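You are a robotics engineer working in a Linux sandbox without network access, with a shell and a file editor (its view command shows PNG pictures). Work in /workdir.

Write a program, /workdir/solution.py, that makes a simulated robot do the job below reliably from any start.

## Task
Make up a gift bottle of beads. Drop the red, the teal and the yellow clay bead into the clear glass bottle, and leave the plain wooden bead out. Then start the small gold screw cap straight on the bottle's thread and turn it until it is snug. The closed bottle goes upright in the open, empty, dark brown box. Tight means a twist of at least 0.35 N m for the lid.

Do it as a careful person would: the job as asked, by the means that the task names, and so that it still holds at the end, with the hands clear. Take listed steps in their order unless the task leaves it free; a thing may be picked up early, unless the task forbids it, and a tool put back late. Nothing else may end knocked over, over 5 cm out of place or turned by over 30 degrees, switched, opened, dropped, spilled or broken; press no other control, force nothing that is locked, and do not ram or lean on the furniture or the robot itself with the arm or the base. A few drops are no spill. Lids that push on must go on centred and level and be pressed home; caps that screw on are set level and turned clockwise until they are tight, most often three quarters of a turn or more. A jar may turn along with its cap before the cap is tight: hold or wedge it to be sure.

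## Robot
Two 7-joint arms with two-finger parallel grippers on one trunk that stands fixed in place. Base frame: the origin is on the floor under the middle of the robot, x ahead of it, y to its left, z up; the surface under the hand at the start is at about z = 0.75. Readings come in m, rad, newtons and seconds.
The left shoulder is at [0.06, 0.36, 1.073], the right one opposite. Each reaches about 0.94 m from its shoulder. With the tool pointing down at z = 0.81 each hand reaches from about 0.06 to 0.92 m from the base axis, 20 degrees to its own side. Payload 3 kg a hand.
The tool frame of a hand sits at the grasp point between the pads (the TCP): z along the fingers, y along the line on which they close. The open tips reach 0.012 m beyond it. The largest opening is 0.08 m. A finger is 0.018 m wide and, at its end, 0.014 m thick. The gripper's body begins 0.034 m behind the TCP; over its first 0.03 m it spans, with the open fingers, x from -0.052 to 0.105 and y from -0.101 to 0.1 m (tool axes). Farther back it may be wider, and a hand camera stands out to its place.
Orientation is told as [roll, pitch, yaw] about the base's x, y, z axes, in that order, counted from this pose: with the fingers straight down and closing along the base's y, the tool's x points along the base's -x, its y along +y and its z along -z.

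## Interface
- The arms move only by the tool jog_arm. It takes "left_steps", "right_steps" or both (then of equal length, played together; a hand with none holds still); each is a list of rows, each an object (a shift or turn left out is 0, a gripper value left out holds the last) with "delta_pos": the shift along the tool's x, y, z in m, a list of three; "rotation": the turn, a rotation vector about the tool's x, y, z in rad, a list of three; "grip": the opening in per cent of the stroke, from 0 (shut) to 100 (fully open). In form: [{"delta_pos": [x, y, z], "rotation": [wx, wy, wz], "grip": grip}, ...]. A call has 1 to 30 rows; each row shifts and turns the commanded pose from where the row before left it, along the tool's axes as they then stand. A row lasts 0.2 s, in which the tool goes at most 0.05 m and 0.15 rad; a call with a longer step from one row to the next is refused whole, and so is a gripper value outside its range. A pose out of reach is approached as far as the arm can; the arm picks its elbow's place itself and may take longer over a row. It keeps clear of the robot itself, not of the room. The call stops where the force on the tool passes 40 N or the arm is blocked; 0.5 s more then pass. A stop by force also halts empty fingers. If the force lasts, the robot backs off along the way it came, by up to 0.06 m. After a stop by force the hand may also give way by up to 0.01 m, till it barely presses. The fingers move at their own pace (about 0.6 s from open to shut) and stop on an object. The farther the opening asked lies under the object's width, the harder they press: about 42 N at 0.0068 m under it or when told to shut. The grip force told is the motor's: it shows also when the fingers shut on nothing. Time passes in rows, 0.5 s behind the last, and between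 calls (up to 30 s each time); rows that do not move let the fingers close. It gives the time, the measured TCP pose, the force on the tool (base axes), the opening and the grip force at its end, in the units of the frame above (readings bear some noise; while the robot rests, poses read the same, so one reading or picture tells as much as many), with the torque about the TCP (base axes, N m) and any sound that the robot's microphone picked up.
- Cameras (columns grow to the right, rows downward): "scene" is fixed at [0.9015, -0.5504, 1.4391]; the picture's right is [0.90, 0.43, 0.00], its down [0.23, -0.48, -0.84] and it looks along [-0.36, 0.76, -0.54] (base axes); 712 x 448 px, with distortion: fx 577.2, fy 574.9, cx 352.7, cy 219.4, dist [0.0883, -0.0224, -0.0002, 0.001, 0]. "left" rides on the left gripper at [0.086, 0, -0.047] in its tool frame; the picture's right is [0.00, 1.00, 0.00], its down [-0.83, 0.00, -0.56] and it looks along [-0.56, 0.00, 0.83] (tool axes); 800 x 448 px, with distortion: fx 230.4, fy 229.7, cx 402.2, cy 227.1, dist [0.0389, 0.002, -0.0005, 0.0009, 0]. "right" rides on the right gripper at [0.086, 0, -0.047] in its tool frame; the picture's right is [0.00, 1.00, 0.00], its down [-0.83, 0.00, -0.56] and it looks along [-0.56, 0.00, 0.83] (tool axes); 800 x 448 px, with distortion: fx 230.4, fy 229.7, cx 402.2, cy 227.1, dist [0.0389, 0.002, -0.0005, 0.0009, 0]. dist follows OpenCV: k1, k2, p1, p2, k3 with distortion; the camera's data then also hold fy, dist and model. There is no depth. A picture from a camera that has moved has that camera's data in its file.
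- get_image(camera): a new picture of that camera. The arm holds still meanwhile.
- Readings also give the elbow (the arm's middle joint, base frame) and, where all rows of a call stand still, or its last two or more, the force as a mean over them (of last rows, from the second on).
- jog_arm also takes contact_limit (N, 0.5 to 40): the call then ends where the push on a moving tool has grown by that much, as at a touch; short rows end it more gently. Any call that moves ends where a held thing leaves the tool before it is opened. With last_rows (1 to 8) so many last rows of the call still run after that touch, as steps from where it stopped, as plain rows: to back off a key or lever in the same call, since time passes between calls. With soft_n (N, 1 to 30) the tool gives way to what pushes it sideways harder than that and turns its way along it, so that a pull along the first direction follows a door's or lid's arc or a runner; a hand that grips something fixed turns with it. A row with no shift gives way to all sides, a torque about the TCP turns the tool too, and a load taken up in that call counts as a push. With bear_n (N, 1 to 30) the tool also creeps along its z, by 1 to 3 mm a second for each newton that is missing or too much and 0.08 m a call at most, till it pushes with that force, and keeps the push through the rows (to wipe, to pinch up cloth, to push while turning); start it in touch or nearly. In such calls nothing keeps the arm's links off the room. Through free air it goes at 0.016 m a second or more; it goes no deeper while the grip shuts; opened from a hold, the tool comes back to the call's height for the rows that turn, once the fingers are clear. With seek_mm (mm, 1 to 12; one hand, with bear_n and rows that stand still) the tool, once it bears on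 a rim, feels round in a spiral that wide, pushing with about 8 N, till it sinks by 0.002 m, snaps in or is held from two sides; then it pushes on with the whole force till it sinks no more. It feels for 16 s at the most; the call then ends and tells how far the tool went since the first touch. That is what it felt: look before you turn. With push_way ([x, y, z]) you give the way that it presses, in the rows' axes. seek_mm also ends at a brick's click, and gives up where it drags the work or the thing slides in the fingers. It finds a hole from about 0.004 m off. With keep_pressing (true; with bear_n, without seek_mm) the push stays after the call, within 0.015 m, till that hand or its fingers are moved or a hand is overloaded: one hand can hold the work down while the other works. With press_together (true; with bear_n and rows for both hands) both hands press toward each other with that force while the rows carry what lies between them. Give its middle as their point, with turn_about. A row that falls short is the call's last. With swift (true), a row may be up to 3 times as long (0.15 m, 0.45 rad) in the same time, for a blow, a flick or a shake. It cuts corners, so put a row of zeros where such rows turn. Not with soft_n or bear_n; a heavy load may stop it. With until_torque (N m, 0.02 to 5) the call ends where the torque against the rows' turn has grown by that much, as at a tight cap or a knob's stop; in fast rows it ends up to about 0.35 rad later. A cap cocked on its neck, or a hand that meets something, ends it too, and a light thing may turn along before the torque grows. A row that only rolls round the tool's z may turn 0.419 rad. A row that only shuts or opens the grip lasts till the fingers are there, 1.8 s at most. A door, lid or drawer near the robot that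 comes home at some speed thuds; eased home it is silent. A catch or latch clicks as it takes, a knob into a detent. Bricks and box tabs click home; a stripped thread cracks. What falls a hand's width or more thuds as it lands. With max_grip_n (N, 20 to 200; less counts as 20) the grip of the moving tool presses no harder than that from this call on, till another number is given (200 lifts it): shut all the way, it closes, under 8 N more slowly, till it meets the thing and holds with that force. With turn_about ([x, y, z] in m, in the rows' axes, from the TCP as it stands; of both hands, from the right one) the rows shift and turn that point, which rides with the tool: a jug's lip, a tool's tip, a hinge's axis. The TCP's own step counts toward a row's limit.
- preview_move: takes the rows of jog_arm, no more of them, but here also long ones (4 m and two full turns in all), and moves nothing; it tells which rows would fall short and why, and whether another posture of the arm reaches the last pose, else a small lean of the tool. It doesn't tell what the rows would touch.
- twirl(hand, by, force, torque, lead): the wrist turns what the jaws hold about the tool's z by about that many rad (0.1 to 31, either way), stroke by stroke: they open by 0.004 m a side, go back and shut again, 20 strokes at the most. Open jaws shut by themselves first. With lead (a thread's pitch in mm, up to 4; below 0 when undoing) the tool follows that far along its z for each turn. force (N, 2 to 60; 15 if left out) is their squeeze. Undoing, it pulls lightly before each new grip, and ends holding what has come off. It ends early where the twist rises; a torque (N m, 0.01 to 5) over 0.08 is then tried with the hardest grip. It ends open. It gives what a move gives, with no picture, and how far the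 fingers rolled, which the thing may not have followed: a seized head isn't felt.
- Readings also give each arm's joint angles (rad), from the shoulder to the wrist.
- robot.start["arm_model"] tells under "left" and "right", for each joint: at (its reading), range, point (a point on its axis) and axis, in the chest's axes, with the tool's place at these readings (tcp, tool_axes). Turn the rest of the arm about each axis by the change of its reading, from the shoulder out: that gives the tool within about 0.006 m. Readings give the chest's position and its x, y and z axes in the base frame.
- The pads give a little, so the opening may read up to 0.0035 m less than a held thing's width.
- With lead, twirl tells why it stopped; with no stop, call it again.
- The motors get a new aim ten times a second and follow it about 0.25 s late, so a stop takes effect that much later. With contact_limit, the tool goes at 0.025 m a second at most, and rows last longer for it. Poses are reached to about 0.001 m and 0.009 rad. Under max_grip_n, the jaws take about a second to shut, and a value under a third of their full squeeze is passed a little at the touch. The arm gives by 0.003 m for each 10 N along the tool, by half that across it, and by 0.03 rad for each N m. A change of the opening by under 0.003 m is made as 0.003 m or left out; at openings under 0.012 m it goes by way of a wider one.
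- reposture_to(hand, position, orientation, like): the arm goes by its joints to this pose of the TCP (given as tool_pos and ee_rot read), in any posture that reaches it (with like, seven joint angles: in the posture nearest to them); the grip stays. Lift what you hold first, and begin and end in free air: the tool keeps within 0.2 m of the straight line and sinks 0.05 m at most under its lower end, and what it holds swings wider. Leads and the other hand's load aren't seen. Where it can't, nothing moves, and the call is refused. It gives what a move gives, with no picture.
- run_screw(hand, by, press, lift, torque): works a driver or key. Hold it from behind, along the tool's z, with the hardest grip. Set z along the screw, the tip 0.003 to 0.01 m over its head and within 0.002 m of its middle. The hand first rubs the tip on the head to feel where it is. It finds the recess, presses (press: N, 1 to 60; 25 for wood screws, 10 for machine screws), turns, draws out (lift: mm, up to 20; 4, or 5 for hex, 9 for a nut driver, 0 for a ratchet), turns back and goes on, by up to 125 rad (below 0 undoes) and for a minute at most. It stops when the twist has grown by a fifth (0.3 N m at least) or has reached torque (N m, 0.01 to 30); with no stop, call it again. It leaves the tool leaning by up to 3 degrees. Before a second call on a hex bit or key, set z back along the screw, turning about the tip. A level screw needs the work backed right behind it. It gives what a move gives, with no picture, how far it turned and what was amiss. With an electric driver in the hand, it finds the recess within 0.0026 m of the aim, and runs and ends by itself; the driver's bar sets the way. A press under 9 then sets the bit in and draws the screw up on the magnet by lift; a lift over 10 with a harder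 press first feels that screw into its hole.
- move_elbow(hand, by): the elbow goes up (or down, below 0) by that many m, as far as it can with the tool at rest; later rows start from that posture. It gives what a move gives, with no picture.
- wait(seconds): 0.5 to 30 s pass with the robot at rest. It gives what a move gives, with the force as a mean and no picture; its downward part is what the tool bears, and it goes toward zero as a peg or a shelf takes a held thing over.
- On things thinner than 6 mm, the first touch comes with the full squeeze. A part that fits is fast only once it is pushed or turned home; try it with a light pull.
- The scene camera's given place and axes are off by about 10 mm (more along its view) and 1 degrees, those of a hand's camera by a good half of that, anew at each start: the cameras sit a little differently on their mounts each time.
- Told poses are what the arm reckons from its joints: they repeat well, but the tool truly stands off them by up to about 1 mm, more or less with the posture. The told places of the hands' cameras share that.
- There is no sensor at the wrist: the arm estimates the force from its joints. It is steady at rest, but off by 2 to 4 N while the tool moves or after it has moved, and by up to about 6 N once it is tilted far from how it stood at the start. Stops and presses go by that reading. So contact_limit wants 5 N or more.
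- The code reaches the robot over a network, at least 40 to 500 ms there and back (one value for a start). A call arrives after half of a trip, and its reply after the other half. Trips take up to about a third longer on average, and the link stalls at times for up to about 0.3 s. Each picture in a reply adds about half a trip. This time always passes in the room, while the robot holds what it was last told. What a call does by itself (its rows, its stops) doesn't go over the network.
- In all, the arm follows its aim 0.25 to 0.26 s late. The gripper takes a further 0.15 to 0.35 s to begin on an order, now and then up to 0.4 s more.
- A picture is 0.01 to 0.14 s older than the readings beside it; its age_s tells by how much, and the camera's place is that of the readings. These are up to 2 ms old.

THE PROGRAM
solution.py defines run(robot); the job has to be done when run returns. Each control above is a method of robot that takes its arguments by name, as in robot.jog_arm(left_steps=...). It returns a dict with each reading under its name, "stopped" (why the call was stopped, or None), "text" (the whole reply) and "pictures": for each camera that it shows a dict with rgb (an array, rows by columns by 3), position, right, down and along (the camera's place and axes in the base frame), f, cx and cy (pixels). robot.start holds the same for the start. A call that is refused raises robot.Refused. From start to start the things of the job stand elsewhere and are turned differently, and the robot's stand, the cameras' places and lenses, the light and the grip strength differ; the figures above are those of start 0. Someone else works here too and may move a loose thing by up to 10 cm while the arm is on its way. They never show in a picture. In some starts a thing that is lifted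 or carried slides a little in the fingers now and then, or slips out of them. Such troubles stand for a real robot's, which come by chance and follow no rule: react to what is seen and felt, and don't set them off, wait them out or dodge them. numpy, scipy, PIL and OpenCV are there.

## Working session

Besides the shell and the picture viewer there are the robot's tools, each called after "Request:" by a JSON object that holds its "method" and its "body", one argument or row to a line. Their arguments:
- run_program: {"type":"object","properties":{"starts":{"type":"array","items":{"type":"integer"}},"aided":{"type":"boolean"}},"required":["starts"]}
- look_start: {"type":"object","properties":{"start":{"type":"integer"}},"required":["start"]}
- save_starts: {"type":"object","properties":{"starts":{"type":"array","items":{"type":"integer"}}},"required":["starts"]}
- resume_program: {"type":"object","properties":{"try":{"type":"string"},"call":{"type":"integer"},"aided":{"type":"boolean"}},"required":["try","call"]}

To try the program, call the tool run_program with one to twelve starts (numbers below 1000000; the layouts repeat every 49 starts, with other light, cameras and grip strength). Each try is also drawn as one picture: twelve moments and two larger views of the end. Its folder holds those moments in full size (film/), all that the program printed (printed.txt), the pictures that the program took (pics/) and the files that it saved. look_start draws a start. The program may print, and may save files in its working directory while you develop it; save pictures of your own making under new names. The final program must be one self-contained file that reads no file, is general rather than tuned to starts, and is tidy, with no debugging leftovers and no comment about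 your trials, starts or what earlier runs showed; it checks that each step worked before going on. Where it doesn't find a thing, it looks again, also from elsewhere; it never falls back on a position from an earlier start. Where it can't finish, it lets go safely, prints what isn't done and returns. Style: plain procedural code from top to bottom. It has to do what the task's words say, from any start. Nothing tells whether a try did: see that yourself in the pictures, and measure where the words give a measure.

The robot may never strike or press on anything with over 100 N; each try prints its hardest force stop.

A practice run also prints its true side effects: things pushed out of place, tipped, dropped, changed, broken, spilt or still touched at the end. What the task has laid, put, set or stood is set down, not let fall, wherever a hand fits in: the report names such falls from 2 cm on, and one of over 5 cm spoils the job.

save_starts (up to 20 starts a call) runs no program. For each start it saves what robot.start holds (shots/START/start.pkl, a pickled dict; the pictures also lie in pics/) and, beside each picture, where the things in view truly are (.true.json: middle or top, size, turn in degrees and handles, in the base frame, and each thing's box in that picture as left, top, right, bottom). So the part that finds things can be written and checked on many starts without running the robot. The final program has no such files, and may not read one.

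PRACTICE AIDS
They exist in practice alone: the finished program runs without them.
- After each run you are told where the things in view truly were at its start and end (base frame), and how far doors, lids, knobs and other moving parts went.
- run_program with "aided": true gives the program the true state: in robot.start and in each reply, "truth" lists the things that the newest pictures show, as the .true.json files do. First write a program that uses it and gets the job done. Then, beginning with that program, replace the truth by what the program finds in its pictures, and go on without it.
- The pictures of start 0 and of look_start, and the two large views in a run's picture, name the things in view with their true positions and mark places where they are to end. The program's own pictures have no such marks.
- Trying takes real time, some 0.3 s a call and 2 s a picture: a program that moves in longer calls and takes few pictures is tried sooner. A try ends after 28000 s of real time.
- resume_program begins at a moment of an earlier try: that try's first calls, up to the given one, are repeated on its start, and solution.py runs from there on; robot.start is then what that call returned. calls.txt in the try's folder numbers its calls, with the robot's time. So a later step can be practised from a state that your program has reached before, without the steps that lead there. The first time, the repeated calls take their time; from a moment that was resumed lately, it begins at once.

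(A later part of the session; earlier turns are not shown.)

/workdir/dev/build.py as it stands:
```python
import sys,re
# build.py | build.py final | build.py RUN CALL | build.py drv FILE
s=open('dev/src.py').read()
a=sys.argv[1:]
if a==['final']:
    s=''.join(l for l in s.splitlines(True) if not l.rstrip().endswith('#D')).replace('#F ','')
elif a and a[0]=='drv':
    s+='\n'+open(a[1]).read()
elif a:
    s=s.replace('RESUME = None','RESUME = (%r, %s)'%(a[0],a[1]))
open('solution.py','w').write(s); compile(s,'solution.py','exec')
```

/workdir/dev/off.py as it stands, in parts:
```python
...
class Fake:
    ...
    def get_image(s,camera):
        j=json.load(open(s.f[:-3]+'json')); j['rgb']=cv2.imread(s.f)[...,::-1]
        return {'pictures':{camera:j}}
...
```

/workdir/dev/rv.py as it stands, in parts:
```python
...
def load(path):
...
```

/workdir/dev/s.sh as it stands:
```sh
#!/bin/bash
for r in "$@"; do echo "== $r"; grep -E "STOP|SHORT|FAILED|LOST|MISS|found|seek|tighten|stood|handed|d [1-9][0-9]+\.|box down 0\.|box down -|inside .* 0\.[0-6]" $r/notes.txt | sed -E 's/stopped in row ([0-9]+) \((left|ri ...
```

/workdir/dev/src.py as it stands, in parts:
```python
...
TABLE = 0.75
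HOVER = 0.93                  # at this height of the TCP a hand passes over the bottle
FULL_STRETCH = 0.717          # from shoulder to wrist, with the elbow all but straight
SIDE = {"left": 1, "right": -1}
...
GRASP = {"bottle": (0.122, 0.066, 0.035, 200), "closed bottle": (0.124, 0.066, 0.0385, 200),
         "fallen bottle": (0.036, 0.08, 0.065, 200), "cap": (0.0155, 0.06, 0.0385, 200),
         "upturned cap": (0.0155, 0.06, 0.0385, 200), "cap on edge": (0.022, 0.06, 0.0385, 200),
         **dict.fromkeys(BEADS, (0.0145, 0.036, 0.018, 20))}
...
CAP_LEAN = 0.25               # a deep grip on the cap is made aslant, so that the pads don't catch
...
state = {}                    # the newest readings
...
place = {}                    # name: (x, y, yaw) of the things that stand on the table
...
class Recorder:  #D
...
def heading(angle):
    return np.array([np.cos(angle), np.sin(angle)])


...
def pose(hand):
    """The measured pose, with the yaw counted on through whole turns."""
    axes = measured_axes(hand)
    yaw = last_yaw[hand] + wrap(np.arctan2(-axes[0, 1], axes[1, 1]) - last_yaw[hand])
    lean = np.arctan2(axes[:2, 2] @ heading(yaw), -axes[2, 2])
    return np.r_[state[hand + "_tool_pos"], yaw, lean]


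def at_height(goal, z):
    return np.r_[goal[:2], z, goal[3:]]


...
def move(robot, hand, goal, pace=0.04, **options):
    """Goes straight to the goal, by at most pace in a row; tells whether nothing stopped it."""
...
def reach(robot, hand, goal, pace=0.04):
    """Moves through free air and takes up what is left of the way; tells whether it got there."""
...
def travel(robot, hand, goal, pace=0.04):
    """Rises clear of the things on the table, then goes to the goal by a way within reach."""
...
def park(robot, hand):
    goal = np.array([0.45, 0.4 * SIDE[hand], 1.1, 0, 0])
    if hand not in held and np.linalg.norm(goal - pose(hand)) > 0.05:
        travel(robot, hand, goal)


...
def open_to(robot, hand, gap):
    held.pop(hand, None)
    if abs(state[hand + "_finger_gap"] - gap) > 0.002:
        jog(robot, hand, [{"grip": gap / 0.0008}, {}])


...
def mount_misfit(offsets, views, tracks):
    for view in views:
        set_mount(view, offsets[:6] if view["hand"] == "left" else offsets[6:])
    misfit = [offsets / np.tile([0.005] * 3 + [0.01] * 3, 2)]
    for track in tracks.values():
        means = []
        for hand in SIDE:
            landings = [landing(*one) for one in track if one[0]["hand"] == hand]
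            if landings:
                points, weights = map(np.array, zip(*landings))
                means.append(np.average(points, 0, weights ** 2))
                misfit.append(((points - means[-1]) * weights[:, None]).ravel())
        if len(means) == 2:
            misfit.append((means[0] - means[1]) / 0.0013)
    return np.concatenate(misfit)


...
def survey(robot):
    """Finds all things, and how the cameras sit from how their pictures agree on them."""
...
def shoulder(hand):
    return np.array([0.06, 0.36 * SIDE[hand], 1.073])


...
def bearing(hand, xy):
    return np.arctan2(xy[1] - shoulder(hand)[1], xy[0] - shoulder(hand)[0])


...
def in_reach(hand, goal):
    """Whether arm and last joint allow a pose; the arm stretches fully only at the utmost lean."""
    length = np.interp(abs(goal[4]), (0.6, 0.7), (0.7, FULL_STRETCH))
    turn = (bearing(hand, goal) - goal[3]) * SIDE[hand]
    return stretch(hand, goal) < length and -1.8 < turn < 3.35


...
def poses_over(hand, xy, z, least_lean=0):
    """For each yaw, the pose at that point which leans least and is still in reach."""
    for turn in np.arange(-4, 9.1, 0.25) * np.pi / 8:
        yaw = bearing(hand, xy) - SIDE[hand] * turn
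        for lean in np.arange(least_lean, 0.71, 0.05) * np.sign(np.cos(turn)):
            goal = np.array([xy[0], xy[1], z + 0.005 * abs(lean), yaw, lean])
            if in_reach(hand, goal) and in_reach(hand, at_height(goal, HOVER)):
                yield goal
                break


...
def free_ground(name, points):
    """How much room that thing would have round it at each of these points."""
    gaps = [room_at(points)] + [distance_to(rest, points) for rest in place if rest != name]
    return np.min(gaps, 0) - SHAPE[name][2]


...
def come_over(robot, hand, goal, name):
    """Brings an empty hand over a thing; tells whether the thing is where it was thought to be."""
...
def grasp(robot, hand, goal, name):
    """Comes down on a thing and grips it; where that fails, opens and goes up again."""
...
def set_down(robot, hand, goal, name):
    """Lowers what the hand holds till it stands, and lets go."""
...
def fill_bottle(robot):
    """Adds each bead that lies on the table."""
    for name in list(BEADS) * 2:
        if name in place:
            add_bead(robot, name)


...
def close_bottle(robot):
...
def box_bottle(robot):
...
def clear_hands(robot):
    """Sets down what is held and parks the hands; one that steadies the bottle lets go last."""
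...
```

```bash
cd /workdir && for s in 709 718 706; do echo == $s; grep -vE "survey|edge| held " runs/073_start$s/notes.txt | sed -E 's/, / /g' | cut -c1-150 | awk 'NR<=24 || (NR>=38 && NR<=48)'; done
```

```text
== 709
  76 #46 see bottle [0.7845 -0.2615 0.0] s 0.83 d 2.2 err [1.5 -1.5]
  76 #46 shift bottle to [0.624 -0.025] lift 0.044
  84 #50 grasp bottle right [0.7845 -0.2615 0.872 0.1371 0.0] gap 0.0332 F 31.1
  94 #54 set down [0.6238 -0.0247 0.872 0.1371 0.0] [0.6232 -0.0246 0.8721 0.136 -0.002] stopped in row 8 (right hand): the force on the tool changed 
 106 #62 see bottle [0.6222 -0.0259 0.0] s 0.49 d 2.0 err [0.2 -1.9]
 111 #65 see red bead [0.6706 -0.1485 0.0] s 0.95 d 0.2 err [-0.4 -0.5]
 122 #68 grasp red bead right [0.6706 -0.1485 0.7645 1.4133 0.0] gap 0.0198 F 18.7
 146 #77 see yellow bead [0.6842 -0.285 0.0] s 0.96 d 0.8 err [0.2 -1.0]
 156 #79 grasp yellow bead right [0.6842 -0.285 0.7645 0.1202 0.0] gap 0.0201 F 18.3
 190 #91 see red bead [0.8657 0.0027 0.0] s 0.94 d 32.7 err [-0.3 -0.3]
 193 #94 see red bead [0.8656 0.0024 0.0] s 0.86 d 0.3 err [-0.4 -0.6]
 201 #95 GRASP FAILED red bead [0.8652 0.0028 0.7727 -3.1654 -0.701] stopped in row 27 (left hand): the force on the tool changed by as much as was as
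 205 #98 see red bead [0.8658 0.0027 0.0] s 0.90 d 0.3 err [-0.2 -0.3]
 213 #99 GRASP FAILED red bead [0.8653 0.0026 0.7731 -3.1635 -0.702] stopped in row 28 (left hand): the force on the tool changed by as much as was as
 216 #102 see red bead [0.8657 0.0027 0.0] s 0.90 d 0.2 err [-0.3 -0.3]
 224 #103 GRASP FAILED red bead [0.865 0.003 0.7729 -3.1654 -0.698] stopped in row 28 (left hand): the force on the tool changed by as much as was ask
 228 #107 see red bead [0.8655 0.0029 0.0] s 0.95 d 0.2 err [-0.5 -0.1]
 236 #108 GRASP FAILED red bead [0.8676 0.0032 0.7729 -3.1679 -0.705] None
 240 #111 see red bead [0.8659 0.0027 0.0] s 0.90 d 0.4 err [-0.1 -0.3]
 250 #114 GRASP FAILED red bead [0.8679 0.0024 0.7729 -3.1672 -0.705] stopped in row 27 (left hand): the force on the tool changed by as much as was a
 255 #119 see red bead [0.8656 0.0029 0.0] s 0.91 d 0.3 err [-0.4 -0.1]
 266 #123 GRASP FAILED red bead [0.8678 0.0024 0.7729 -3.1699 -0.703] stopped in row 28 (left hand): the force on the tool changed by as much as was a
 270 #127 see red bead [0.8657 0.0025 0.0] s 0.89 d 0.4 err [-0.3 -0.5]
 279 #129 GRASP FAILED red bead [0.8671 0.0022 0.7727 -3.1717 -0.701] None
== 718
  59 #36 see red bead [0.7865 -0.1508 0.0] s 0.99 d 0.4 err [0.5 -0.8]
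  70 #38 grasp red bead right [0.7865 -0.1508 0.7645 -0.2106 0.0] gap 0.0 F 30.2
  70 #38 GRASP FAILED red bead [0.786 -0.1509 0.7651 -0.213 0.002] None
  76 #42 see yellow bead [0.6205 -0.3939 0.0] s 0.98 d 0.8 err [0.5 -0.9]
  87 #45 grasp yellow bead right [0.6205 -0.3939 0.7645 -0.0615 0.0] gap 0.0194 F 20.3
 119 #57 see red bead [0.7385 -0.2239 0.0] s 0.99 d 87.4 err [0.5 -0.9]
 123 #61 see red bead [0.7382 -0.2235 0.0] s 0.99 d 0.4 err [0.2 -0.5]
 136 #66 grasp red bead right [0.7382 -0.2235 0.7645 0.2962 0.0] gap 0.0198 F 20.7
 140 #70 see bottle [0.6314 -0.0891 0.0] s 0.48 d 0.6 err [0.4 -1.1]
 146 #75 see bottle [0.6312 -0.0889 0.0] s 0.51 d 0.3 err [0.2 -0.9]
 150 #79 see bottle [0.631 -0.0889 0.0] s 0.49 d 0.2 err [0.0 -0.9]
 150 #79 inside red bead 1.00
 153 #82 see teal bead [0.7866 -0.3718 0.0] s 0.99 d 0.4 err [0.6 -0.8]
 163 #84 grasp teal bead right [0.7866 -0.3718 0.7645 -0.0166 0.0] gap 0.0194 F 20.5
 170 #89 see bottle [0.6312 -0.0889 0.0] s 0.48 d 0.2 err [0.2 -0.9]
 173 #91 see bottle [0.6314 -0.0885 0.0] s 0.50 d 0.4 err [0.4 -0.5]
 178 #97 see bottle [0.631 -0.0889 0.0] s 0.48 d 0.6 err [0.0 -0.9]
 178 #97 inside teal bead 1.00
 190 #102 see yellow bead [0.8562 0.022 0.0] s 0.96 d 18.7 err [0.2 -0.0]
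 191 #104 see yellow bead [0.8554 0.0217 0.0] s 0.97 d 0.8 err [-0.6 -0.3]
 204 #109 grasp yellow bead left [0.8554 0.0217 0.7677 -3.1504 -0.65] gap 0.0194 F 20.0
 206 #110 DETOUR left [0.8545 0.0215 0.9295 -3.1464 -0.647] [0.631 -0.0889 0.93 0.021 0.0]
 213 #114 see bottle [0.63 -0.0887 0.0] s 0.47 d 1.0 err [-1.0 -0.7]
 219 #119 see bottle [0.6304 -0.0883 0.0] s 0.35 d 0.6 err [-0.6 -0.3]
 376 #208 tighten [0.42 0.43 0.52 0.57 0.52 0.47 0.48 0.39 0.48 0.54 0.59 0.57 0.57 0.55 0.65] shed 0.62 0.8819
 376 #208 turned 4.4868
 401 #223 see box [0.6164 0.3228 1.4963] s 0.35 d 0.5 err [-0.6 -1.2]
 407 #227 MISS closed bottle 0.04
 410 #230 MISS closed bottle 0.06
 412 #232 see closed bottle [0.6305 -0.0907 0.0] s 0.72 d 2.1 err [-1.5 -1.7]
 420 #237 grasp closed bottle left [0.6305 -0.0907 0.8775 -1.6374 0.7] gap 0.0392 F 43.2
 429 #242 box under [1.0 4.5] 0.0712
 441 #247 set down [0.6305 -0.0907 0.8775 -1.6374 0.7] [0.6309 -0.0911 0.8779 -1.6395 0.7] stopped in row 8 (left hand): the force on the tool changed
 453 #256 MISS closed bottle 0.04
 454 #258 MISS closed bottle 0.07
== 706
  68 #41 see bottle [0.6007 -0.0864 0.0] s 0.45 d 0.6 err [-0.3 -1.4]
  68 #41 shift bottle to [0.563 0.11] lift 0.016
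  73 #43 grasp bottle right [0.6007 -0.0864 0.872 0.4679 0.0] gap 0.0338 F 33.6
  81 #48 set down [0.5631 0.1112 0.872 0.4679 0.0] [0.5634 0.1104 0.8728 0.463 0.0] stopped in row 4 (right hand): the force on the tool changed by as
  93 #57 see bottle [0.5633 0.1094 0.0] s 0.51 d 1.8 err [0.3 -1.6]
 104 #64 see red bead [0.7999 0.0152 0.0] s 0.99 d 0.7 err [-0.1 -0.8]
 114 #66 grasp red bead left [0.7999 0.0152 0.7655 -0.4368 0.2] gap 0.02 F 17.6
 116 #67 DETOUR left [0.7988 0.0152 0.9306 -0.4364 0.2] [0.8503 -0.0316 0.93 -3.1107 -0.7]
 149 #81 see yellow bead [0.7551 -0.1451 0.0] s 0.97 d 0.7 err [-0.9 -1.1]
 160 #84 grasp yellow bead right [0.7551 -0.1451 0.7645 0.2007 0.0] gap 0.0 F 0.0
 160 #84 GRASP FAILED yellow bead [0.7549 -0.1451 0.7651 0.203 -0.002] None
 164 #86 DETOUR right [0.755 -0.1454 0.9291 0.203 -0.002] [0.8503 -0.0316 0.93 3.1428 -0.55]
 172 #90 see red bead [0.8397 -0.0337 0.0] s 0.92 d 10.8 err [-2.3 -0.7]
 187 #97 see red bead [0.8402 -0.0321 0.0] s 0.98 d 1.6 err [-1.8 0.9]
 199 #102 grasp red bead left [0.8402 -0.0321 0.7677 -3.2164 -0.65] gap 0.0202 F 17.5
 207 #106 see bottle [0.5639 0.1092 0.0] s 0.45 d 0.6 err [0.9 -1.8]
 211 #109 see bottle [0.5647 0.1096 0.0] s 0.37 d 0.9 err [1.7 -1.4]
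 215 #113 see bottle [0.5641 0.1092 0.0] s 0.45 d 0.7 err [1.1 -1.8]
 215 #113 inside red bead 0.98
 220 #116 see teal bead [0.5431 -0.2373 0.0] s 0.99 d 0.2 err [-0.9 -1.3]
 230 #118 grasp teal bead right [0.5431 -0.2373 0.7645 0.2488 0.0] gap 0.0194 F 19.4
 236 #122 see bottle [0.5631 0.1094 0.0] s 0.46 d 1.0 err [0.1 -1.6]
 240 #125 see bottle [0.5631 0.1098 0.0] s 0.43 d 0.4 err [0.1 -1.2]
 244 #130 see bottle [0.5629 0.1094 0.0] s 0.47 d 0.4 err [-0.1 -1.6]
 358 #194 hold [0.5635 0.1072 0.8035 -1.5914 -1.5408] [0.5632 0.1068 0.8031 -1.595 -1.541] 0.065 33.9
 360 #196 see bottle [0.5643 0.1106 0.0] s 0.52 d 2.9 err [1.3 -1.4]
 365 #198 touch [0.5644 0.1107 0.8931 1.14 -0.004] stopped in row 8 (left hand): the force on the tool changed by as much as was asked; the commanded 
 380 #201 turn [0.5632 0.1118 0.8804 -3.2882 0.002] [-1.9 -0.3 1.7] -0.37 0.0385 stopped in row 22 (left hand): the torque grew by the amount asked; t
 427 #232 tighten [0.36 0.41 0.37 0.44 0.41 0.38 0.38 0.26 0.17 0.18 0.29 0.31 0.38 0.34 0.43 0.42 0.38 0.29 0.26 0.17 0.09 0.1 0.2 0.29] shed 0.41 0.
 436 #239 turn [0.5641 0.1112 0.8818 1.105 -0.0] [-0.9 -2.5 1.7] -0.479 0.0383 stopped in row 2 (left hand): the torque grew by the amount asked; the 
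 452 #252 tighten [0.38 0.37 0.57 0.6 0.57 0.61] shed 0.68 0.8817
 452 #252 turned 5.4211
 475 #267 see box [0.6898 0.1852 -1.5608] s 0.38 d 1.1 err [-1.2 -1.8]
 480 #272 MISS closed bottle 0.02
 484 #276 MISS closed bottle 0.04
```

```bash
cd /workdir && python - <<'E'
import cv2,numpy as np,glob
def pic(run,call):
    G=[int(l.split()[0]) for l in open(run+'/calls.txt') if l[0].isdigit() and 'get_image' in l]
    F=sorted(glob.glob(run+'/pics/*.png'))[3:]
    return cv2.imread(F[G.index(call)])
im=[pic('runs/073_start718',c) for c in (223,227,242)]+[pic('runs/073_start709',94)]
cv2.imwrite('dev/v439.png',np.vstack([np.hstack(im[:2]),np.hstack(im[2:])]))
E
grep -h "box under" runs/068*/notes.txt runs/072*/notes.txt | cut -c1-60 | tr '\n' ';'; grep -h "grasp closed" runs/068*/notes.txt | cut -c1-100
```

```text
 354 #233 box under [-1.0, 0.0] 0.405; 365 #241 box under [1.5, 1.0] 0.409; 355 #213 box under [-0.0, 2.0] 0.4127; 367 #221 box under [-1.5, 3.0] 0.3924; 377 #211 box under [-0.5, -0.5] 0.3624; 389 #219 box under [-3.0, 0.5] 0.378; 361 #238 box under [-0.0, 0.5] 0.3407; 372 #246 box under [0.5, 2.0] 0.3664; 361 #211 box under [-0.5, -2.0] 0.3224; 375 #221 box under [-4.5, 1.5] 0.3785; 441 #235 box under [1.0, 0.5] 0.3572; 456 #245 box under [0.5, 3.0] 0.3716; 439 #228 box under [-1.0, 0.0] 0.3752; 454 #238 box under [-6.5, -1.5] 0.4073; 373 #239 box under [0.5, 0.5] 0.347; 384 #247 box under [-0.5, 2.0] 0.3617; 349 #228 grasp closed bottle left [0.5623, 0.1058, 0.8752, -1.5467, 0.25] gap 0.0396 F 35.1
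 350 #208 grasp closed bottle left [0.5618, 0.11, 0.8752, -1.5441, 0.25] gap 0.0392 F 37.9
 370 #207 grasp closed bottle left [0.6006, -0.1459, 0.8752, 1.0261, 0.25] gap 0.0395 F 40.4
 355 #233 grasp closed bottle right [0.638, -0.1149, 0.8752, 0.3677, 0.25] gap 0.0395 F 31.4
 353 #207 grasp closed bottle left [0.5624, -0.04, 0.8752, -1.3536, 0.25] gap 0.0396 F 41.1
 434 #230 grasp closed bottle left [0.6682, -0.0821, 0.8752, -1.4617, 0.25] gap 0.0396 F 32.1
 430 #224 grasp closed bottle left [0.5627, -0.0565, 0.8752, 0.0353, 0.25] gap 0.0393 F 32.1
```

View /workdir/dev/v439.png

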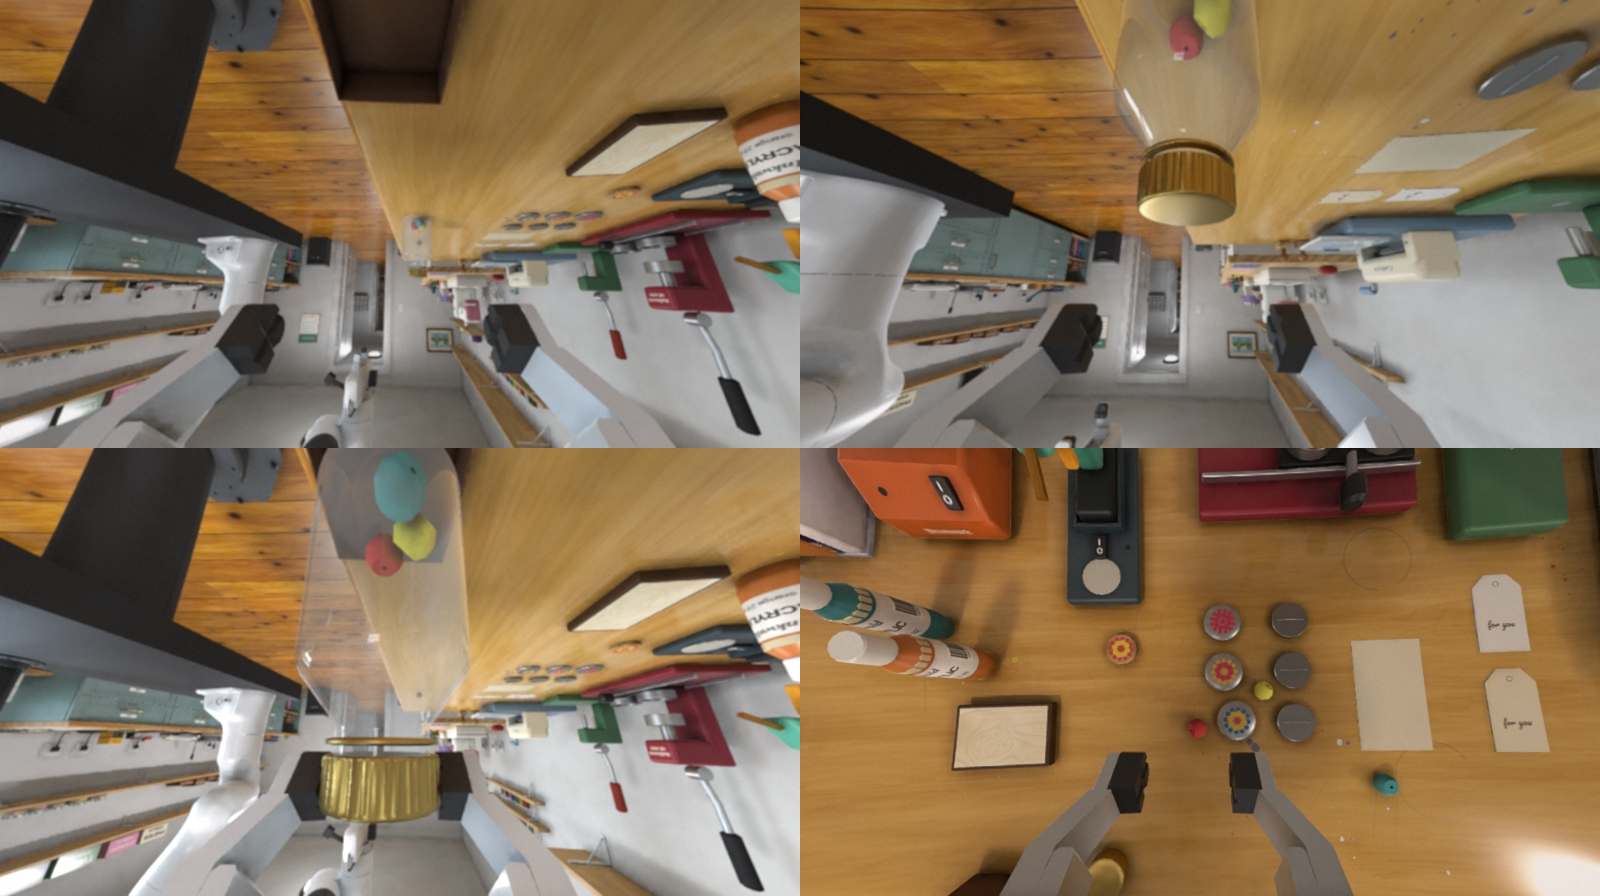

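```bash
cd /workdir && python - <<'E'
s=open('dev/src.py').read()
def rep(a,b):
    global s
    assert s.count(a)==1,a
    s=s.replace(a,b)
rep('(0.6, 0.7), (0.7, FULL_STRETCH)','(0.55, 0.65), (0.7, FULL_STRETCH)')
rep('np.arange(least_lean, 0.71, 0.05)','np.arange(least_lean, 0.66, 0.05)')
rep('''               for hand in SIDE
               for goal in poses_over(hand, place["box"], TABLE + GRASP[name][0], CAP_LEAN)
''','''               for hand in SIDE for lean in (CAP_LEAN, CAP_LEAN + 0.15)
               for goal in poses_over(hand, place["box"], TABLE + GRASP[name][0], lean)
''')
open('dev/src.py','w').write(s)
E
cat > dev/d9.py <<'E'
def carry(robot, name, hand, d, angles):
    pts = np.array([shoulder(hand)[:2] + d * heading(-SIDE[hand] * a) for a in angles])
    xy = pts[free_ground(name, pts).argmax()]
    there = min(poses_over(hand, xy, TABLE + GRASP[name][0], 0.25), key=lambda g: abs(g[3] - bearing(hand, g)))
    goal = np.r_[place[name][:2], there[2:]]
    for _ in range(4):
        if not come_over(robot, hand, goal, name): goal[:2] = place[name][:2]; continue
        goal[:2] = place[name][:2]
        if grasp(robot, hand, goal, name): break
    print(name, "to", there.round(3), free_ground(name, pts).max())
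    move(robot, hand, at_height(goal, goal[2] + 0.044), pace=0.01); reach(robot, hand, at_height(there, goal[2] + 0.044), pace=0.015)
    place[name][:2] = pose(hand)[:2]
    set_down(robot, hand, there, name); park(robot, hand)
def run(robot):
    warnings.filterwarnings("ignore", "All-NaN slice")
    robot = Recorder(robot); state.update(robot.start)
    survey(robot)
    before = place["bottle"].copy()
    carry(robot, "bottle", "right", 0.9 if before[0] > 0.77 else 0.885, np.arange(0.36, 0.44, 0.01))
    place["bottle"][0] -= 0.09
    try:
        fill_bottle(robot); close_bottle(robot)
        carry(robot, "closed bottle", "left", 0.85, np.arange(0.6, 0.8, 0.01))
        box_bottle(robot); print("done")
    except RuntimeError as e: print(e)
    pickle.dump(robot.replies, open("replies.pkl", "wb"))
    clear_hands(robot)
E
python dev/build.py drv dev/d9.py
```

```text
(no output)
```

Request:
{"method": "run_program", "body": {
  "starts": [712,707],
  "aided": true
}}

```text
start 712: the program ran to its end; ended at 444 s after 278 calls; force stops 0; side effects: none; picture: runs/074_start712/film.png
truly, at the start (base frame, m): clay bead middle [0.752, 0.114, 0.758], turned -19.0 degrees; gift bottle middle [0.785, -0.041, 0.814], turned -48.0 degrees; clay bead middle [0.572, -0.099, 0.758], turned 28.0 degrees; clay bead middle [0.782, -0.298, 0.758], turned 122.0 degrees; kraft gift box inside top [0.733, 0.347, 0.752], turned 118.0 degrees; wood bead middle [0.64, -0.33, 0.758], turned 0.0 degrees
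truly, at the end (base frame, m): clay bead middle [0.723, 0.334, 0.766], turned 31.0 degrees; gift bottle middle [0.732, 0.346, 0.816], turned -49.0 degrees; clay bead middle [0.743, 0.36, 0.766], turned 75.0 degrees; clay bead middle [0.72, 0.356, 0.766], turned 93.0 degrees; kraft gift box inside top [0.733, 0.347, 0.752], turned 118.0 degrees; lid middle [0.732, 0.346, 0.875], turned -141.0 degrees; wood bead middle [0.64, -0.33, 0.758], turned 0.0 degrees; kraft gift box middle [0.733, 0.347, 0.765], turned 118.0 degrees
truly, parts that move: glue gun base power switch turns from -7 (shut) to 7 (open) degrees: -7 at the start, -7 to -7 on the way, -7 at the end; glue gun trigger slides from 0 (shut) to 14 (open) mm: -0 at the start, -0 to -0 on the way, -0 at the end; roller embosser plate slides from 0 (shut) to 250 (open) mm: 0 at the start, 0 to 0 on the way, 0 at the end; resin lamp start button slides from 0 (shut) to 2 (open) mm: -0 at the start, -0 to -0 on the way, -0 at the end
bottle to [0.874 0.023 0.875 0.44  0.65 ] 0.04178760182857513
closed bottle to [ 0.705 -0.194  0.876 -0.71   0.35 ] 0.09887597692012787
done

start 707: the program ran to its end; ended at 552 s after 306 calls; force stops 0; side effects: none; picture: runs/074_start707/film.png
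truly, at the start (base frame, m): clay bead middle [0.61, 0.233, 0.758], turned 12.0 degrees; gift bottle middle [0.745, -0.05, 0.814], turned -175.0 degrees; clay bead middle [0.584, -0.219, 0.758], turned -161.0 degrees; clay bead middle [0.677, -0.203, 0.758], turned 115.0 degrees; kraft gift box inside top [0.65, 0.425, 0.752], turned 151.0 degrees; kraft gift box middle [0.65, 0.425, 0.765], turned 151.0 degrees; wood bead middle [0.64, -0.28, 0.758], turned 0.0 degrees
truly, at the end (base frame, m): clay bead middle [0.668, 0.417, 0.766], turned -170.0 degrees; gift bottle middle [0.651, 0.423, 0.816], turned -172.0 degrees; clay bead middle [0.645, 0.407, 0.764], turned -114.0 degrees; clay bead middle [0.639, 0.429, 0.766], turned -56.0 degrees; kraft gift box inside top [0.65, 0.425, 0.752], turned 151.0 degrees; lid middle [0.651, 0.423, 0.875], turned 164.0 degrees; kraft gift box middle [0.65, 0.425, 0.765], turned 151.0 degrees; wood bead middle [0.64, -0.28, 0.758], turned 0.0 degrees
truly, parts that move: glue gun base power switch turns from -7 (shut) to 7 (open) degrees: -7 at the start, -7 to -7 on the way, -7 at the end
bottle to [0.861 0.017 0.875 0.44  0.6  ] -0.010999998256564142
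closed bottle to [ 0.716 -0.181  0.876 -0.69   0.35 ] 0.0790000034570694
done
```

```bash
cd /workdir; for s in 712 707; do echo == $s; grep -E "bottle|box|STOP|SHORT|DETOUR|FAIL" runs/074_start$s/notes.txt | grep -vE "survey|see bottle .* d [0-3]\.| held " | sed -E 's/, / /g' | cut -c1-130 | head -32; done
```

```text
== 712
  66 #48 grasp bottle right [0.7861 -0.0411 0.8752 0.44 0.65] gap 0.033 F 29.1
  70 #50 LOST bottle [0.8739 0.0241 0.919 0.4424 0.646]
  83 #57 see bottle [0.8705 0.0223 0.0] s 0.38 d 86.6 err [-0.5 0.3]
  86 #60 shift bottle to [0.669 -0.085] lift 0.016
  93 #65 grasp bottle left [0.8709 0.0227 0.8748 -0.2966 0.55] gap 0.034 F 28.6
 131 #89 GRASP FAILED red bead [0.7511 0.114 0.7643 -0.342 -0.007] None
 371 #232 see closed bottle [0.6714 -0.0846 0.0] s 0.87 d 1.6 err [0.4 0.4]
 376 #235 grasp closed bottle left [0.6714 -0.0846 0.8758 -0.71 0.35] gap 0.0393 F 29.1
 404 #251 see box [0.7341 0.3468 -1.0872] s 0.71 d 1.5 err [1.1 -0.2]
 412 #256 see closed bottle [0.7059 -0.1925 0.0] s 0.90 d 2.0 err [-0.1 1.5]
 418 #260 grasp closed bottle left [0.7059 -0.1925 0.876 -1.1017 0.4] gap 0.0389 F 28.8
 428 #265 box under [-0.0 0.5] 0.342
 430 #266 box down 0 [0.0002 0.0007 0.0026 0.0026 -0.006] stopped in row 8 (left hand): the force on the tool changed by as much a
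 438 #272 see closed bottle [0.7332 0.3442 0.0] s 0.90 d 4.1 err [1.2 -1.8]
 438 #273 box under [0.5 3.0] 0.3609
== 707
  66 #41 MISS bottle 0.10
  76 #48 grasp bottle right [0.7448 -0.0501 0.875 0.44 0.6] gap 0.0332 F 27.5
  78 #49 LOST bottle [0.7448 -0.0503 0.9194 0.4421 0.604]
  95 #58 see bottle [0.7461 -0.0505 0.0] s 0.49 d 71.8 err [-0.9 0.5]
 106 #64 shift bottle to [0.684 -0.055] lift 0.016
 114 #69 grasp bottle right [0.7455 -0.0517 0.872 0.4238 0.0] gap 0.0332 F 28.3
 467 #259 see closed bottle [0.6817 -0.0542 0.0] s 0.90 d 0.7 err [-1.3 -0.2]
 476 #264 grasp closed bottle left [0.6817 -0.0542 0.8758 -0.69 0.35] gap 0.0392 F 28.0
 505 #280 see box [0.65 0.4249 -0.4936] s 0.76 d 0.6 err [-0.0 -0.1]
 514 #285 see closed bottle [0.7184 -0.1785 0.0] s 0.82 d 3.7 err [0.4 2.5]
 520 #288 grasp closed bottle left [0.7184 -0.1785 0.876 -0.4786 0.4] gap 0.0392 F 27.6
 532 #293 box under [-2.0 0.5] 0.4139
 535 #294 box down 0 [0.0008 0.0004 0.0022 0.0006 -0.0] stopped in row 8 (left hand): the force on the tool changed by as much as 
 544 #300 see closed bottle [0.6521 0.4227 0.0] s 0.55 d 3.4 err [1.1 -0.3]
 544 #301 box under [-1.0 3.0] 0.3837
```

```bash
cd /workdir && python - <<'E'
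import pickle,numpy as np
for s,rg in ((712,range(46,53)),(707,range(46,52))):
    R=pickle.load(open('runs/074_start%d/replies.pkl'%s,'rb'))
    for i in rg:
        k,r=R[i]
        print(s,i,k,r.get('time_s'),r.get('right_tool_pos'),r.get('right_finger_gap'),r.get('right_grasp_force'),r.get('right_ft_force'),str(r.get('stopped'))[:110],[l for l in r['text'].splitlines() if 'sound' in l or 'heard' in l][:1])
R=pickle.load(open('runs/074_start712/replies.pkl','rb'))
for i in range(64,71):
    k,r=R[i]; print(i,k,r.get('left_tool_pos'),r.get('left_finger_gap'),r.get('left_grasp_force'),str(r.get('stopped'))[:60])
E
grep -h "grasp bottle" runs/*/notes.txt | sed -E 's/.*, ([-0-9.]+)\] gap ([0-9.]+).*/\1 \2/' | awk '{l=$1<0?-$1:$1; n[l]++; g[l]+=$2} END{for(k in n) print k,n[k],g[k]/n[k]}' | sort -n | tr '\n' ';'; echo; grep -B1 "LOST bottle" runs/*/notes.txt | grep grasp | cut -c1-130
```

```text
712 46 jog_arm 61.4 [0.7869, -0.0409, 0.9307] 0.066 0.0 [0.2, -1.9, -1.0] None []
712 47 jog_arm 64.2 [0.7857, -0.0415, 0.8749] 0.066 0.0 [0.6, -3.8, -1.3] None []
712 48 jog_arm 66.0 [0.7857, -0.0415, 0.875] 0.033 29.1 [0.5, -3.8, -1.2] None []
712 49 jog_arm 67.6 [0.7869, -0.0417, 0.9193] 0.033 29.1 [0.8, -3.4, -1.7] None []
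712 50 jog_arm 70.1 [0.8739, 0.0241, 0.919] 0.0 11.0 [-0.8, -3.0, -1.8] stopped in row 8 (right hand): the held thing left the tool; the commanded pose is now the measured one []
712 51 jog_arm 71.7 [0.8738, 0.0242, 0.9187] 0.066 0.0 [-1.0, -2.7, -0.4] None []
712 52 jog_arm 72.5 [0.8739, 0.0244, 0.9299] 0.066 0.2 [1.9, -1.3, -0.1] None []
707 46 jog_arm 71.5 [0.7451, -0.0503, 0.9297] 0.066 0.0 [0.1, -2.0, 0.6] None []
707 47 jog_arm 74.5 [0.7452, -0.0506, 0.8753] 0.066 0.1 [-1.1, 0.3, 3.0] None []
707 48 jog_arm 76.3 [0.7449, -0.0502, 0.8755] 0.0332 27.5 [-0.8, -0.8, 1.6] None []
707 49 jog_arm 78.3 [0.7448, -0.0503, 0.9194] 0.0 18.1 [0.0, -0.7, -0.5] stopped in row 5 (right hand): the held thing left the tool; the commanded pose is now the measured one []
707 50 jog_arm 81.0 [0.8603, 0.0171, 0.9191] 0.0 17.9 [-0.4, 0.5, -0.2] None []
707 51 jog_arm 82.8 [0.8608, 0.0167, 0.9191] 0.0664 0.1 [0.2, 0.9, 0.5] None []
64 jog_arm [0.8704, 0.0224, 0.8748] 0.066 0.0 None
65 jog_arm [0.8704, 0.0224, 0.8748] 0.034 28.6 None
66 jog_arm [0.8703, 0.0222, 0.8901] 0.034 28.7 None
67 jog_arm [0.6691, -0.0853, 0.8898] 0.034 29.2 None
68 jog_arm [0.6686, -0.0842, 0.8902] 0.034 29.2 None
69 jog_arm [0.6695, -0.0849, 0.8914] 0.034 29.1 None
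70 jog_arm [0.669, -0.0854, 0.8748] 0.034 29.3 stopped in row 4 (left hand): the force on the tool changed 
0.0 75 0.032872;0.05 3 0.0335;0.4 3 0.0333667;0.55 1 0.034;0.6 1 0.0332;0.65 1 0.033;
```

```bash
cd /workdir && grep -c "LOST bottle" runs/*/notes.txt | grep -v ":0"; cat > dev/d10.py <<'E'
def run(robot):
    warnings.filterwarnings("ignore", "All-NaN slice")
    robot = Recorder(robot); state.update(robot.start)
    hand, name = "right", "bottle"; park(robot, "left")
    def where():
        r = robot.get_image(camera="scene"); ts = [t for t in r["truth"] if t["name"] == "gift bottle"]
        if not ts: ts = [t for t in robot.get_image(camera=hand)["truth"] if t["name"] == "gift bottle"]
        return ts[0] if ts else None
    for lean, dz in ((0.6, 0), (0, 0), (0.6, 0), (0.6, -0.004), (0.45, 0), (0.65, -0.004)):
        t = where()
        if t is None or t["tilt"] > 5: print("fell", t); break
        goal = np.r_[t["centre"][:2], TABLE + 0.122 + 0.005 * lean + dz, 0.44, lean]
        open_to(robot, hand, 0.066); travel(robot, hand, at_height(goal, HOVER))
        ok = grasp(robot, hand, goal, name); out = [lean, dz, ok, state[hand + "_finger_gap"]]
        move(robot, hand, at_height(goal, goal[2] + 0.044), pace=0.01)
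        for step in (0, -0.05, 0):
            if hand not in held: out.append("LOST"); break
            reach(robot, hand, at_height(goal, goal[2] + 0.044) + [step, 0, 0, 0, 0], pace=0.015)
            if step >= 0 and hand in held:
                t = where(); out.append(t and (((np.array(t["centre"]) - pose(hand)[:3]) * 1e3).round().tolist(), t["tilt"], state[hand + "_finger_gap"]))
        print(*out)
        set_down(robot, hand, np.r_[pose(hand)[:2], goal[2:]], name)
E
python dev/build.py drv dev/d10.py
```

```text
runs/068_start911/notes.txt:1
runs/074_start707/notes.txt:1
runs/074_start712/notes.txt:1
```

Request:
{"method": "run_program", "body": {
  "starts": [707,720,708],
  "aided": true
}}

```text
start 707: the program ran to its end; ended at 148 s after 98 calls; force stops 0; side effects: none; picture: runs/075_start707/film.png
truly, at the start (base frame, m): clay bead middle [0.61, 0.233, 0.758], turned 12.0 degrees; gift bottle middle [0.745, -0.05, 0.814], turned -175.0 degrees; clay bead middle [0.584, -0.219, 0.758], turned -161.0 degrees; clay bead middle [0.677, -0.203, 0.758], turned 115.0 degrees; kraft gift box inside top [0.65, 0.425, 0.752], turned 151.0 degrees; kraft gift box middle [0.65, 0.425, 0.765], turned 151.0 degrees; wood bead middle [0.64, -0.28, 0.758], turned 0.0 degrees
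truly, at the end (base frame, m): clay bead middle [0.61, 0.233, 0.758], turned 12.0 degrees; gift bottle middle [0.745, -0.053, 0.814], turned -170.0 degrees; clay bead middle [0.584, -0.219, 0.758], turned -161.0 degrees; clay bead middle [0.677, -0.203, 0.758], turned 115.0 degrees; kraft gift box inside top [0.65, 0.425, 0.752], turned 151.0 degrees; badge front middle [0.87, -0.03, 0.754], turned -90.0 degrees; badge back middle [0.87, -0.11, 0.753], turned -90.0 degrees; lid middle [0.72, 0.1, 0.758], turned 0.0 degrees; badge front middle [0.93, -0.03, 0.754], turned -90.0 degrees; badge back middle [0.93, -0.11, 0.753], turned -90.0 degrees; plain card middle [0.9, -0.22, 0.75], turned -90.0 degrees; badge front middle [0.99, -0.03, 0.754], turned -90.0 degrees; wood bead middle [0.64, -0.28, 0.758], turned 0.0 degrees; badge back middle [0.99, -0.11, 0.753], turned -90.0 degrees; wooden rosette middle [0.96, 0.09, 0.754], turned -90.0 degrees; wooden plaque middle [0.865, 0.215, 0.756], turned -90.0 degrees
0.6 0 True 0.0332 ([-1.0, -0.0, -62.0], 0, 0.0332) ([-1.0, -0.0, -62.0], 0, 0.0332)
0 0 True 0.0336 LOST
0.6 0 True 0.0328 ([0.0, -0.0, -62.0], 0, 0.0328) ([-0.0, 0.0, -61.0], 0, 0.0328)
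0.6 -0.004 True 0.034 ([1.0, 1.0, -62.0], 0, 0.0328) ([1.0, 1.0, -68.0], 0, 0.0328)
0.45 0 True 0.0328 LOST
0.65 -0.004 True 0.0336 ([1.0, 0.0, -58.0], 1, 0.0336) ([0.0, -0.0, -58.0], 1, 0.0336)

start 720: the program ran to its end; ended at 163 s after 133 calls; force stops 0; side effects: none; picture: runs/075_start720/film.png
truly, at the start (base frame, m): clay bead middle [0.59, -0.102, 0.758], turned -93.0 degrees; gift bottle middle [0.747, -0.024, 0.814], turned 90.0 degrees; clay bead middle [0.605, -0.24, 0.758], turned 144.0 degrees; clay bead middle [0.65, -0.142, 0.758], turned -108.0 degrees; kraft gift box inside top [0.692, 0.382, 0.752], turned 4.0 degrees; wood bead middle [0.59, -0.33, 0.758], turned 0.0 degrees; lid middle [0.67, 0.05, 0.758], turned 0.0 degrees; kraft gift box middle [0.692, 0.382, 0.765], turned 4.0 degrees; badge back middle [0.82, -0.16, 0.753], turned -90.0 degrees
truly, at the end (base frame, m): clay bead middle [0.59, -0.102, 0.758], turned -93.0 degrees; gift bottle middle [0.745, -0.02, 0.814], turned 97.0 degrees; clay bead middle [0.605, -0.24, 0.758], turned 144.0 degrees; clay bead middle [0.65, -0.142, 0.758], turned -108.0 degrees; kraft gift box inside top [0.692, 0.382, 0.752], turned 4.0 degrees; lid middle [0.67, 0.05, 0.758], turned 0.0 degrees; badge front middle [0.82, -0.08, 0.754], turned -90.0 degrees; badge front middle [0.88, -0.08, 0.754], turned -90.0 degrees; badge back middle [0.82, -0.16, 0.753], turned -90.0 degrees; wooden rosette middle [0.91, 0.04, 0.754], turned -90.0 degrees; badge back middle [0.88, -0.16, 0.753], turned -90.0 degrees; wooden plaque middle [0.815, 0.165, 0.756], turned -90.0 degrees; badge front middle [0.94, -0.08, 0.754], turned -90.0 degrees; badge back middle [0.94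, -0.16, 0.753], turned -90.0 degrees; separated paint bottle middle [0.895, 0.2, 0.8], turned -90.0 degrees; plain card middle [0.85, -0.27, 0.75], turned -90.0 degrees
0.6 0 True 0.0339 ([0.0, 1.0, -61.0], 1, 0.0339) ([1.0, 1.0, -61.0], 1, 0.0339)
0 0 True 0.0339 ([-1.0, 0.0, -59.0], 0, 0.0339) ([-1.0, 0.0, -58.0], 0, 0.0339)
0.6 0 True 0.0339 ([-2.0, -0.0, -61.0], 0, 0.0339) ([-1.0, 0.0, -61.0], 0, 0.0334)
0.6 -0.004 True 0.0341 ([0.0, 0.0, -57.0], 1, 0.0341) ([-1.0, 0.0, -56.0], 0, 0.0341)
0.45 0 True 0.0334 ([0.0, -0.0, -59.0], 1, 0.0334) ([1.0, 0.0, -60.0], 1, 0.0334)
0.65 -0.004 True 0.0339 ([-0.0, 1.0, -57.0], 0, 0.0339) ([1.0, 1.0, -57.0], 1, 0.0339)

start 708: the program ran to its end; ended at 149 s after 119 calls; force stops 0; side effects: none; picture: runs/075_start708/film.png
truly, at the start (base frame, m): clay bead middle [0.706, -0.11, 0.758], turned -178.0 degrees; gift bottle middle [0.785, -0.2, 0.814], turned 141.0 degrees; clay bead middle [0.782, -0.063, 0.758], turned 36.0 degrees; clay bead middle [0.614, -0.298, 0.758], turned -155.0 degrees; kraft gift box inside top [0.729, 0.38, 0.752], turned -111.0 degrees; wood bead middle [0.64, -0.38, 0.758], turned 0.0 degrees
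truly, at the end (base frame, m): clay bead middle [0.706, -0.11, 0.758], turned -178.0 degrees; gift bottle middle [0.783, -0.269, 0.814], turned 140.0 degrees; clay bead middle [0.782, -0.063, 0.758], turned 36.0 degrees; clay bead middle [0.614, -0.298, 0.758], turned -155.0 degrees; kraft gift box inside top [0.729, 0.38, 0.752], turned -111.0 degrees; badge back middle [0.87, -0.21, 0.753], turned -90.0 degrees; plain card middle [0.9, -0.32, 0.75], turned -90.0 degrees; badge back middle [0.93, -0.21, 0.753], turned -90.0 degrees; badge front middle [0.87, -0.13, 0.754], turned -90.0 degrees; wood bead middle [0.64, -0.38, 0.758], turned 0.0 degrees; gift tag middle [0.88, -0.445, 0.751], turned -90.0 degrees; badge front middle [0.93, -0.13, 0.754], turned -90.0 degrees; badge back middle [0.99, -0.21, 0.753], turned -90.0 degrees; badge front middle [0.99, -0.13, 0.754], turned -90.0 degrees; gift tag middle [0.99, -0.445, 0.751], turned -90.0 degrees; lid middle [0.72, 0.0, 0.758], turned 0.0 degrees
0.6 0 False 0.0665 LOST
0 0 True 0.0343 ([0.0, -0.0, -57.0], 1, 0.0343) ([0.0, -0.0, -58.0], 1, 0.0343)
0.6 0 True 0.034 ([-0.0, -1.0, -61.0], 0, 0.034) ([-0.0, -0.0, -60.0], 0, 0.034)
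0.6 -0.004 True 0.035 ([1.0, -1.0, -56.0], 0, 0.035) ([-0.0, -1.0, -57.0], 1, 0.035)
0.45 0 True 0.0338 ([1.0, 0.0, -60.0], 1, 0.0338) ([1.0, 0.0, -60.0], 1, 0.0338)
0.65 -0.004 True 0.0347 ([-0.0, -0.0, -57.0], 1, 0.0347) ([0.0, -0.0, -58.0], 1, 0.0347)
```

```bash
cd /workdir && python dev/build.py final && awk 'length>100' solution.py | wc -l; grep -nE "note\(|pickle|truth|#D|#F|imwrite|open\(" solution.py; cp solution.py dev/final_076.py; cp dev/src.py dev/src_076.py; diff dev/final_069.py solution.py
```

```text
0
14a15
> FULL_STRETCH = 0.717          # from shoulder to wrist, with the elbow all but straight
135c136
<     """Rises clear of the things on the table, then goes to the goal."""
---
>     """Rises clear of the things on the table, then goes to the goal by a way within reach."""
138a140,143
>     way = np.linspace(pose(hand), goal, 13)[1:-1]
>     if max(stretch(hand, step) for step in way) > FULL_STRETCH:
>         nearer = shoulder(hand)[:2] + 0.65 * heading(bearing(hand, way[5]))
>         move(robot, hand, np.r_[nearer, way[5][2:]], pace)
584,585c589,590
< def in_reach(hand, goal):
<     """Whether the wrist stays well within the arm's length, and its last joint within its range."""
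---
> def stretch(hand, goal):
>     """How far the wrist is from the shoulder."""
588,589c593,600
<     stretch = np.hypot(flange @ fingers, np.linalg.norm(np.cross(flange, fingers)) - 0.088)
<     return stretch < 0.7 and -1.8 < (bearing(hand, goal) - goal[3]) * SIDE[hand] < 3.35
---
>     return np.hypot(flange @ fingers, np.linalg.norm(np.cross(flange, fingers)) - 0.088)
> 
> 
> def in_reach(hand, goal):
>     """Whether arm and last joint allow a pose; the arm stretches fully only at the utmost lean."""
>     length = np.interp(abs(goal[4]), (0.55, 0.65), (0.7, FULL_STRETCH))
>     turn = (bearing(hand, goal) - goal[3]) * SIDE[hand]
>     return stretch(hand, goal) < length and -1.8 < turn < 3.35
631c642
<         for lean in np.arange(least_lean, 0.61, 0.05) * np.sign(np.cos(turn)):
---
>         for lean in np.arange(least_lean, 0.66, 0.05) * np.sign(np.cos(turn)):
640,641c651,652
<     too_low = points[16:, 2].min() < TABLE + 0.012
<     return (crowding(points, [name]) + 20 * too_low + 3 * abs(goal[4])
---
>     too_low = max(TABLE + 0.012 - points[16:, 2].min(), 0)
>     return (crowding(points, [name]) + 2000 * too_low + 3 * abs(goal[4])
684,685c695,696
<     stretch = max(distance_from(hand, xy) for hand in (SIDE if name == "bottle" else ["left"]))
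<     cost = (max(stretch - 0.755, 0) / 0.015) ** 2
---
>     distance = max(distance_from(hand, xy) for hand in (SIDE if name == "bottle" else ["left"]))
>     cost = (max(distance - 0.755, 0) / 0.015) ** 2
1204,1205c1215,1216
<                for hand in SIDE
<                for goal in poses_over(hand, place["box"], TABLE + GRASP[name][0], CAP_LEAN)
---
>                for hand in SIDE for lean in (CAP_LEAN, CAP_LEAN + 0.15)
>                for goal in poses_over(hand, place["box"], TABLE + GRASP[name][0], lean)
```

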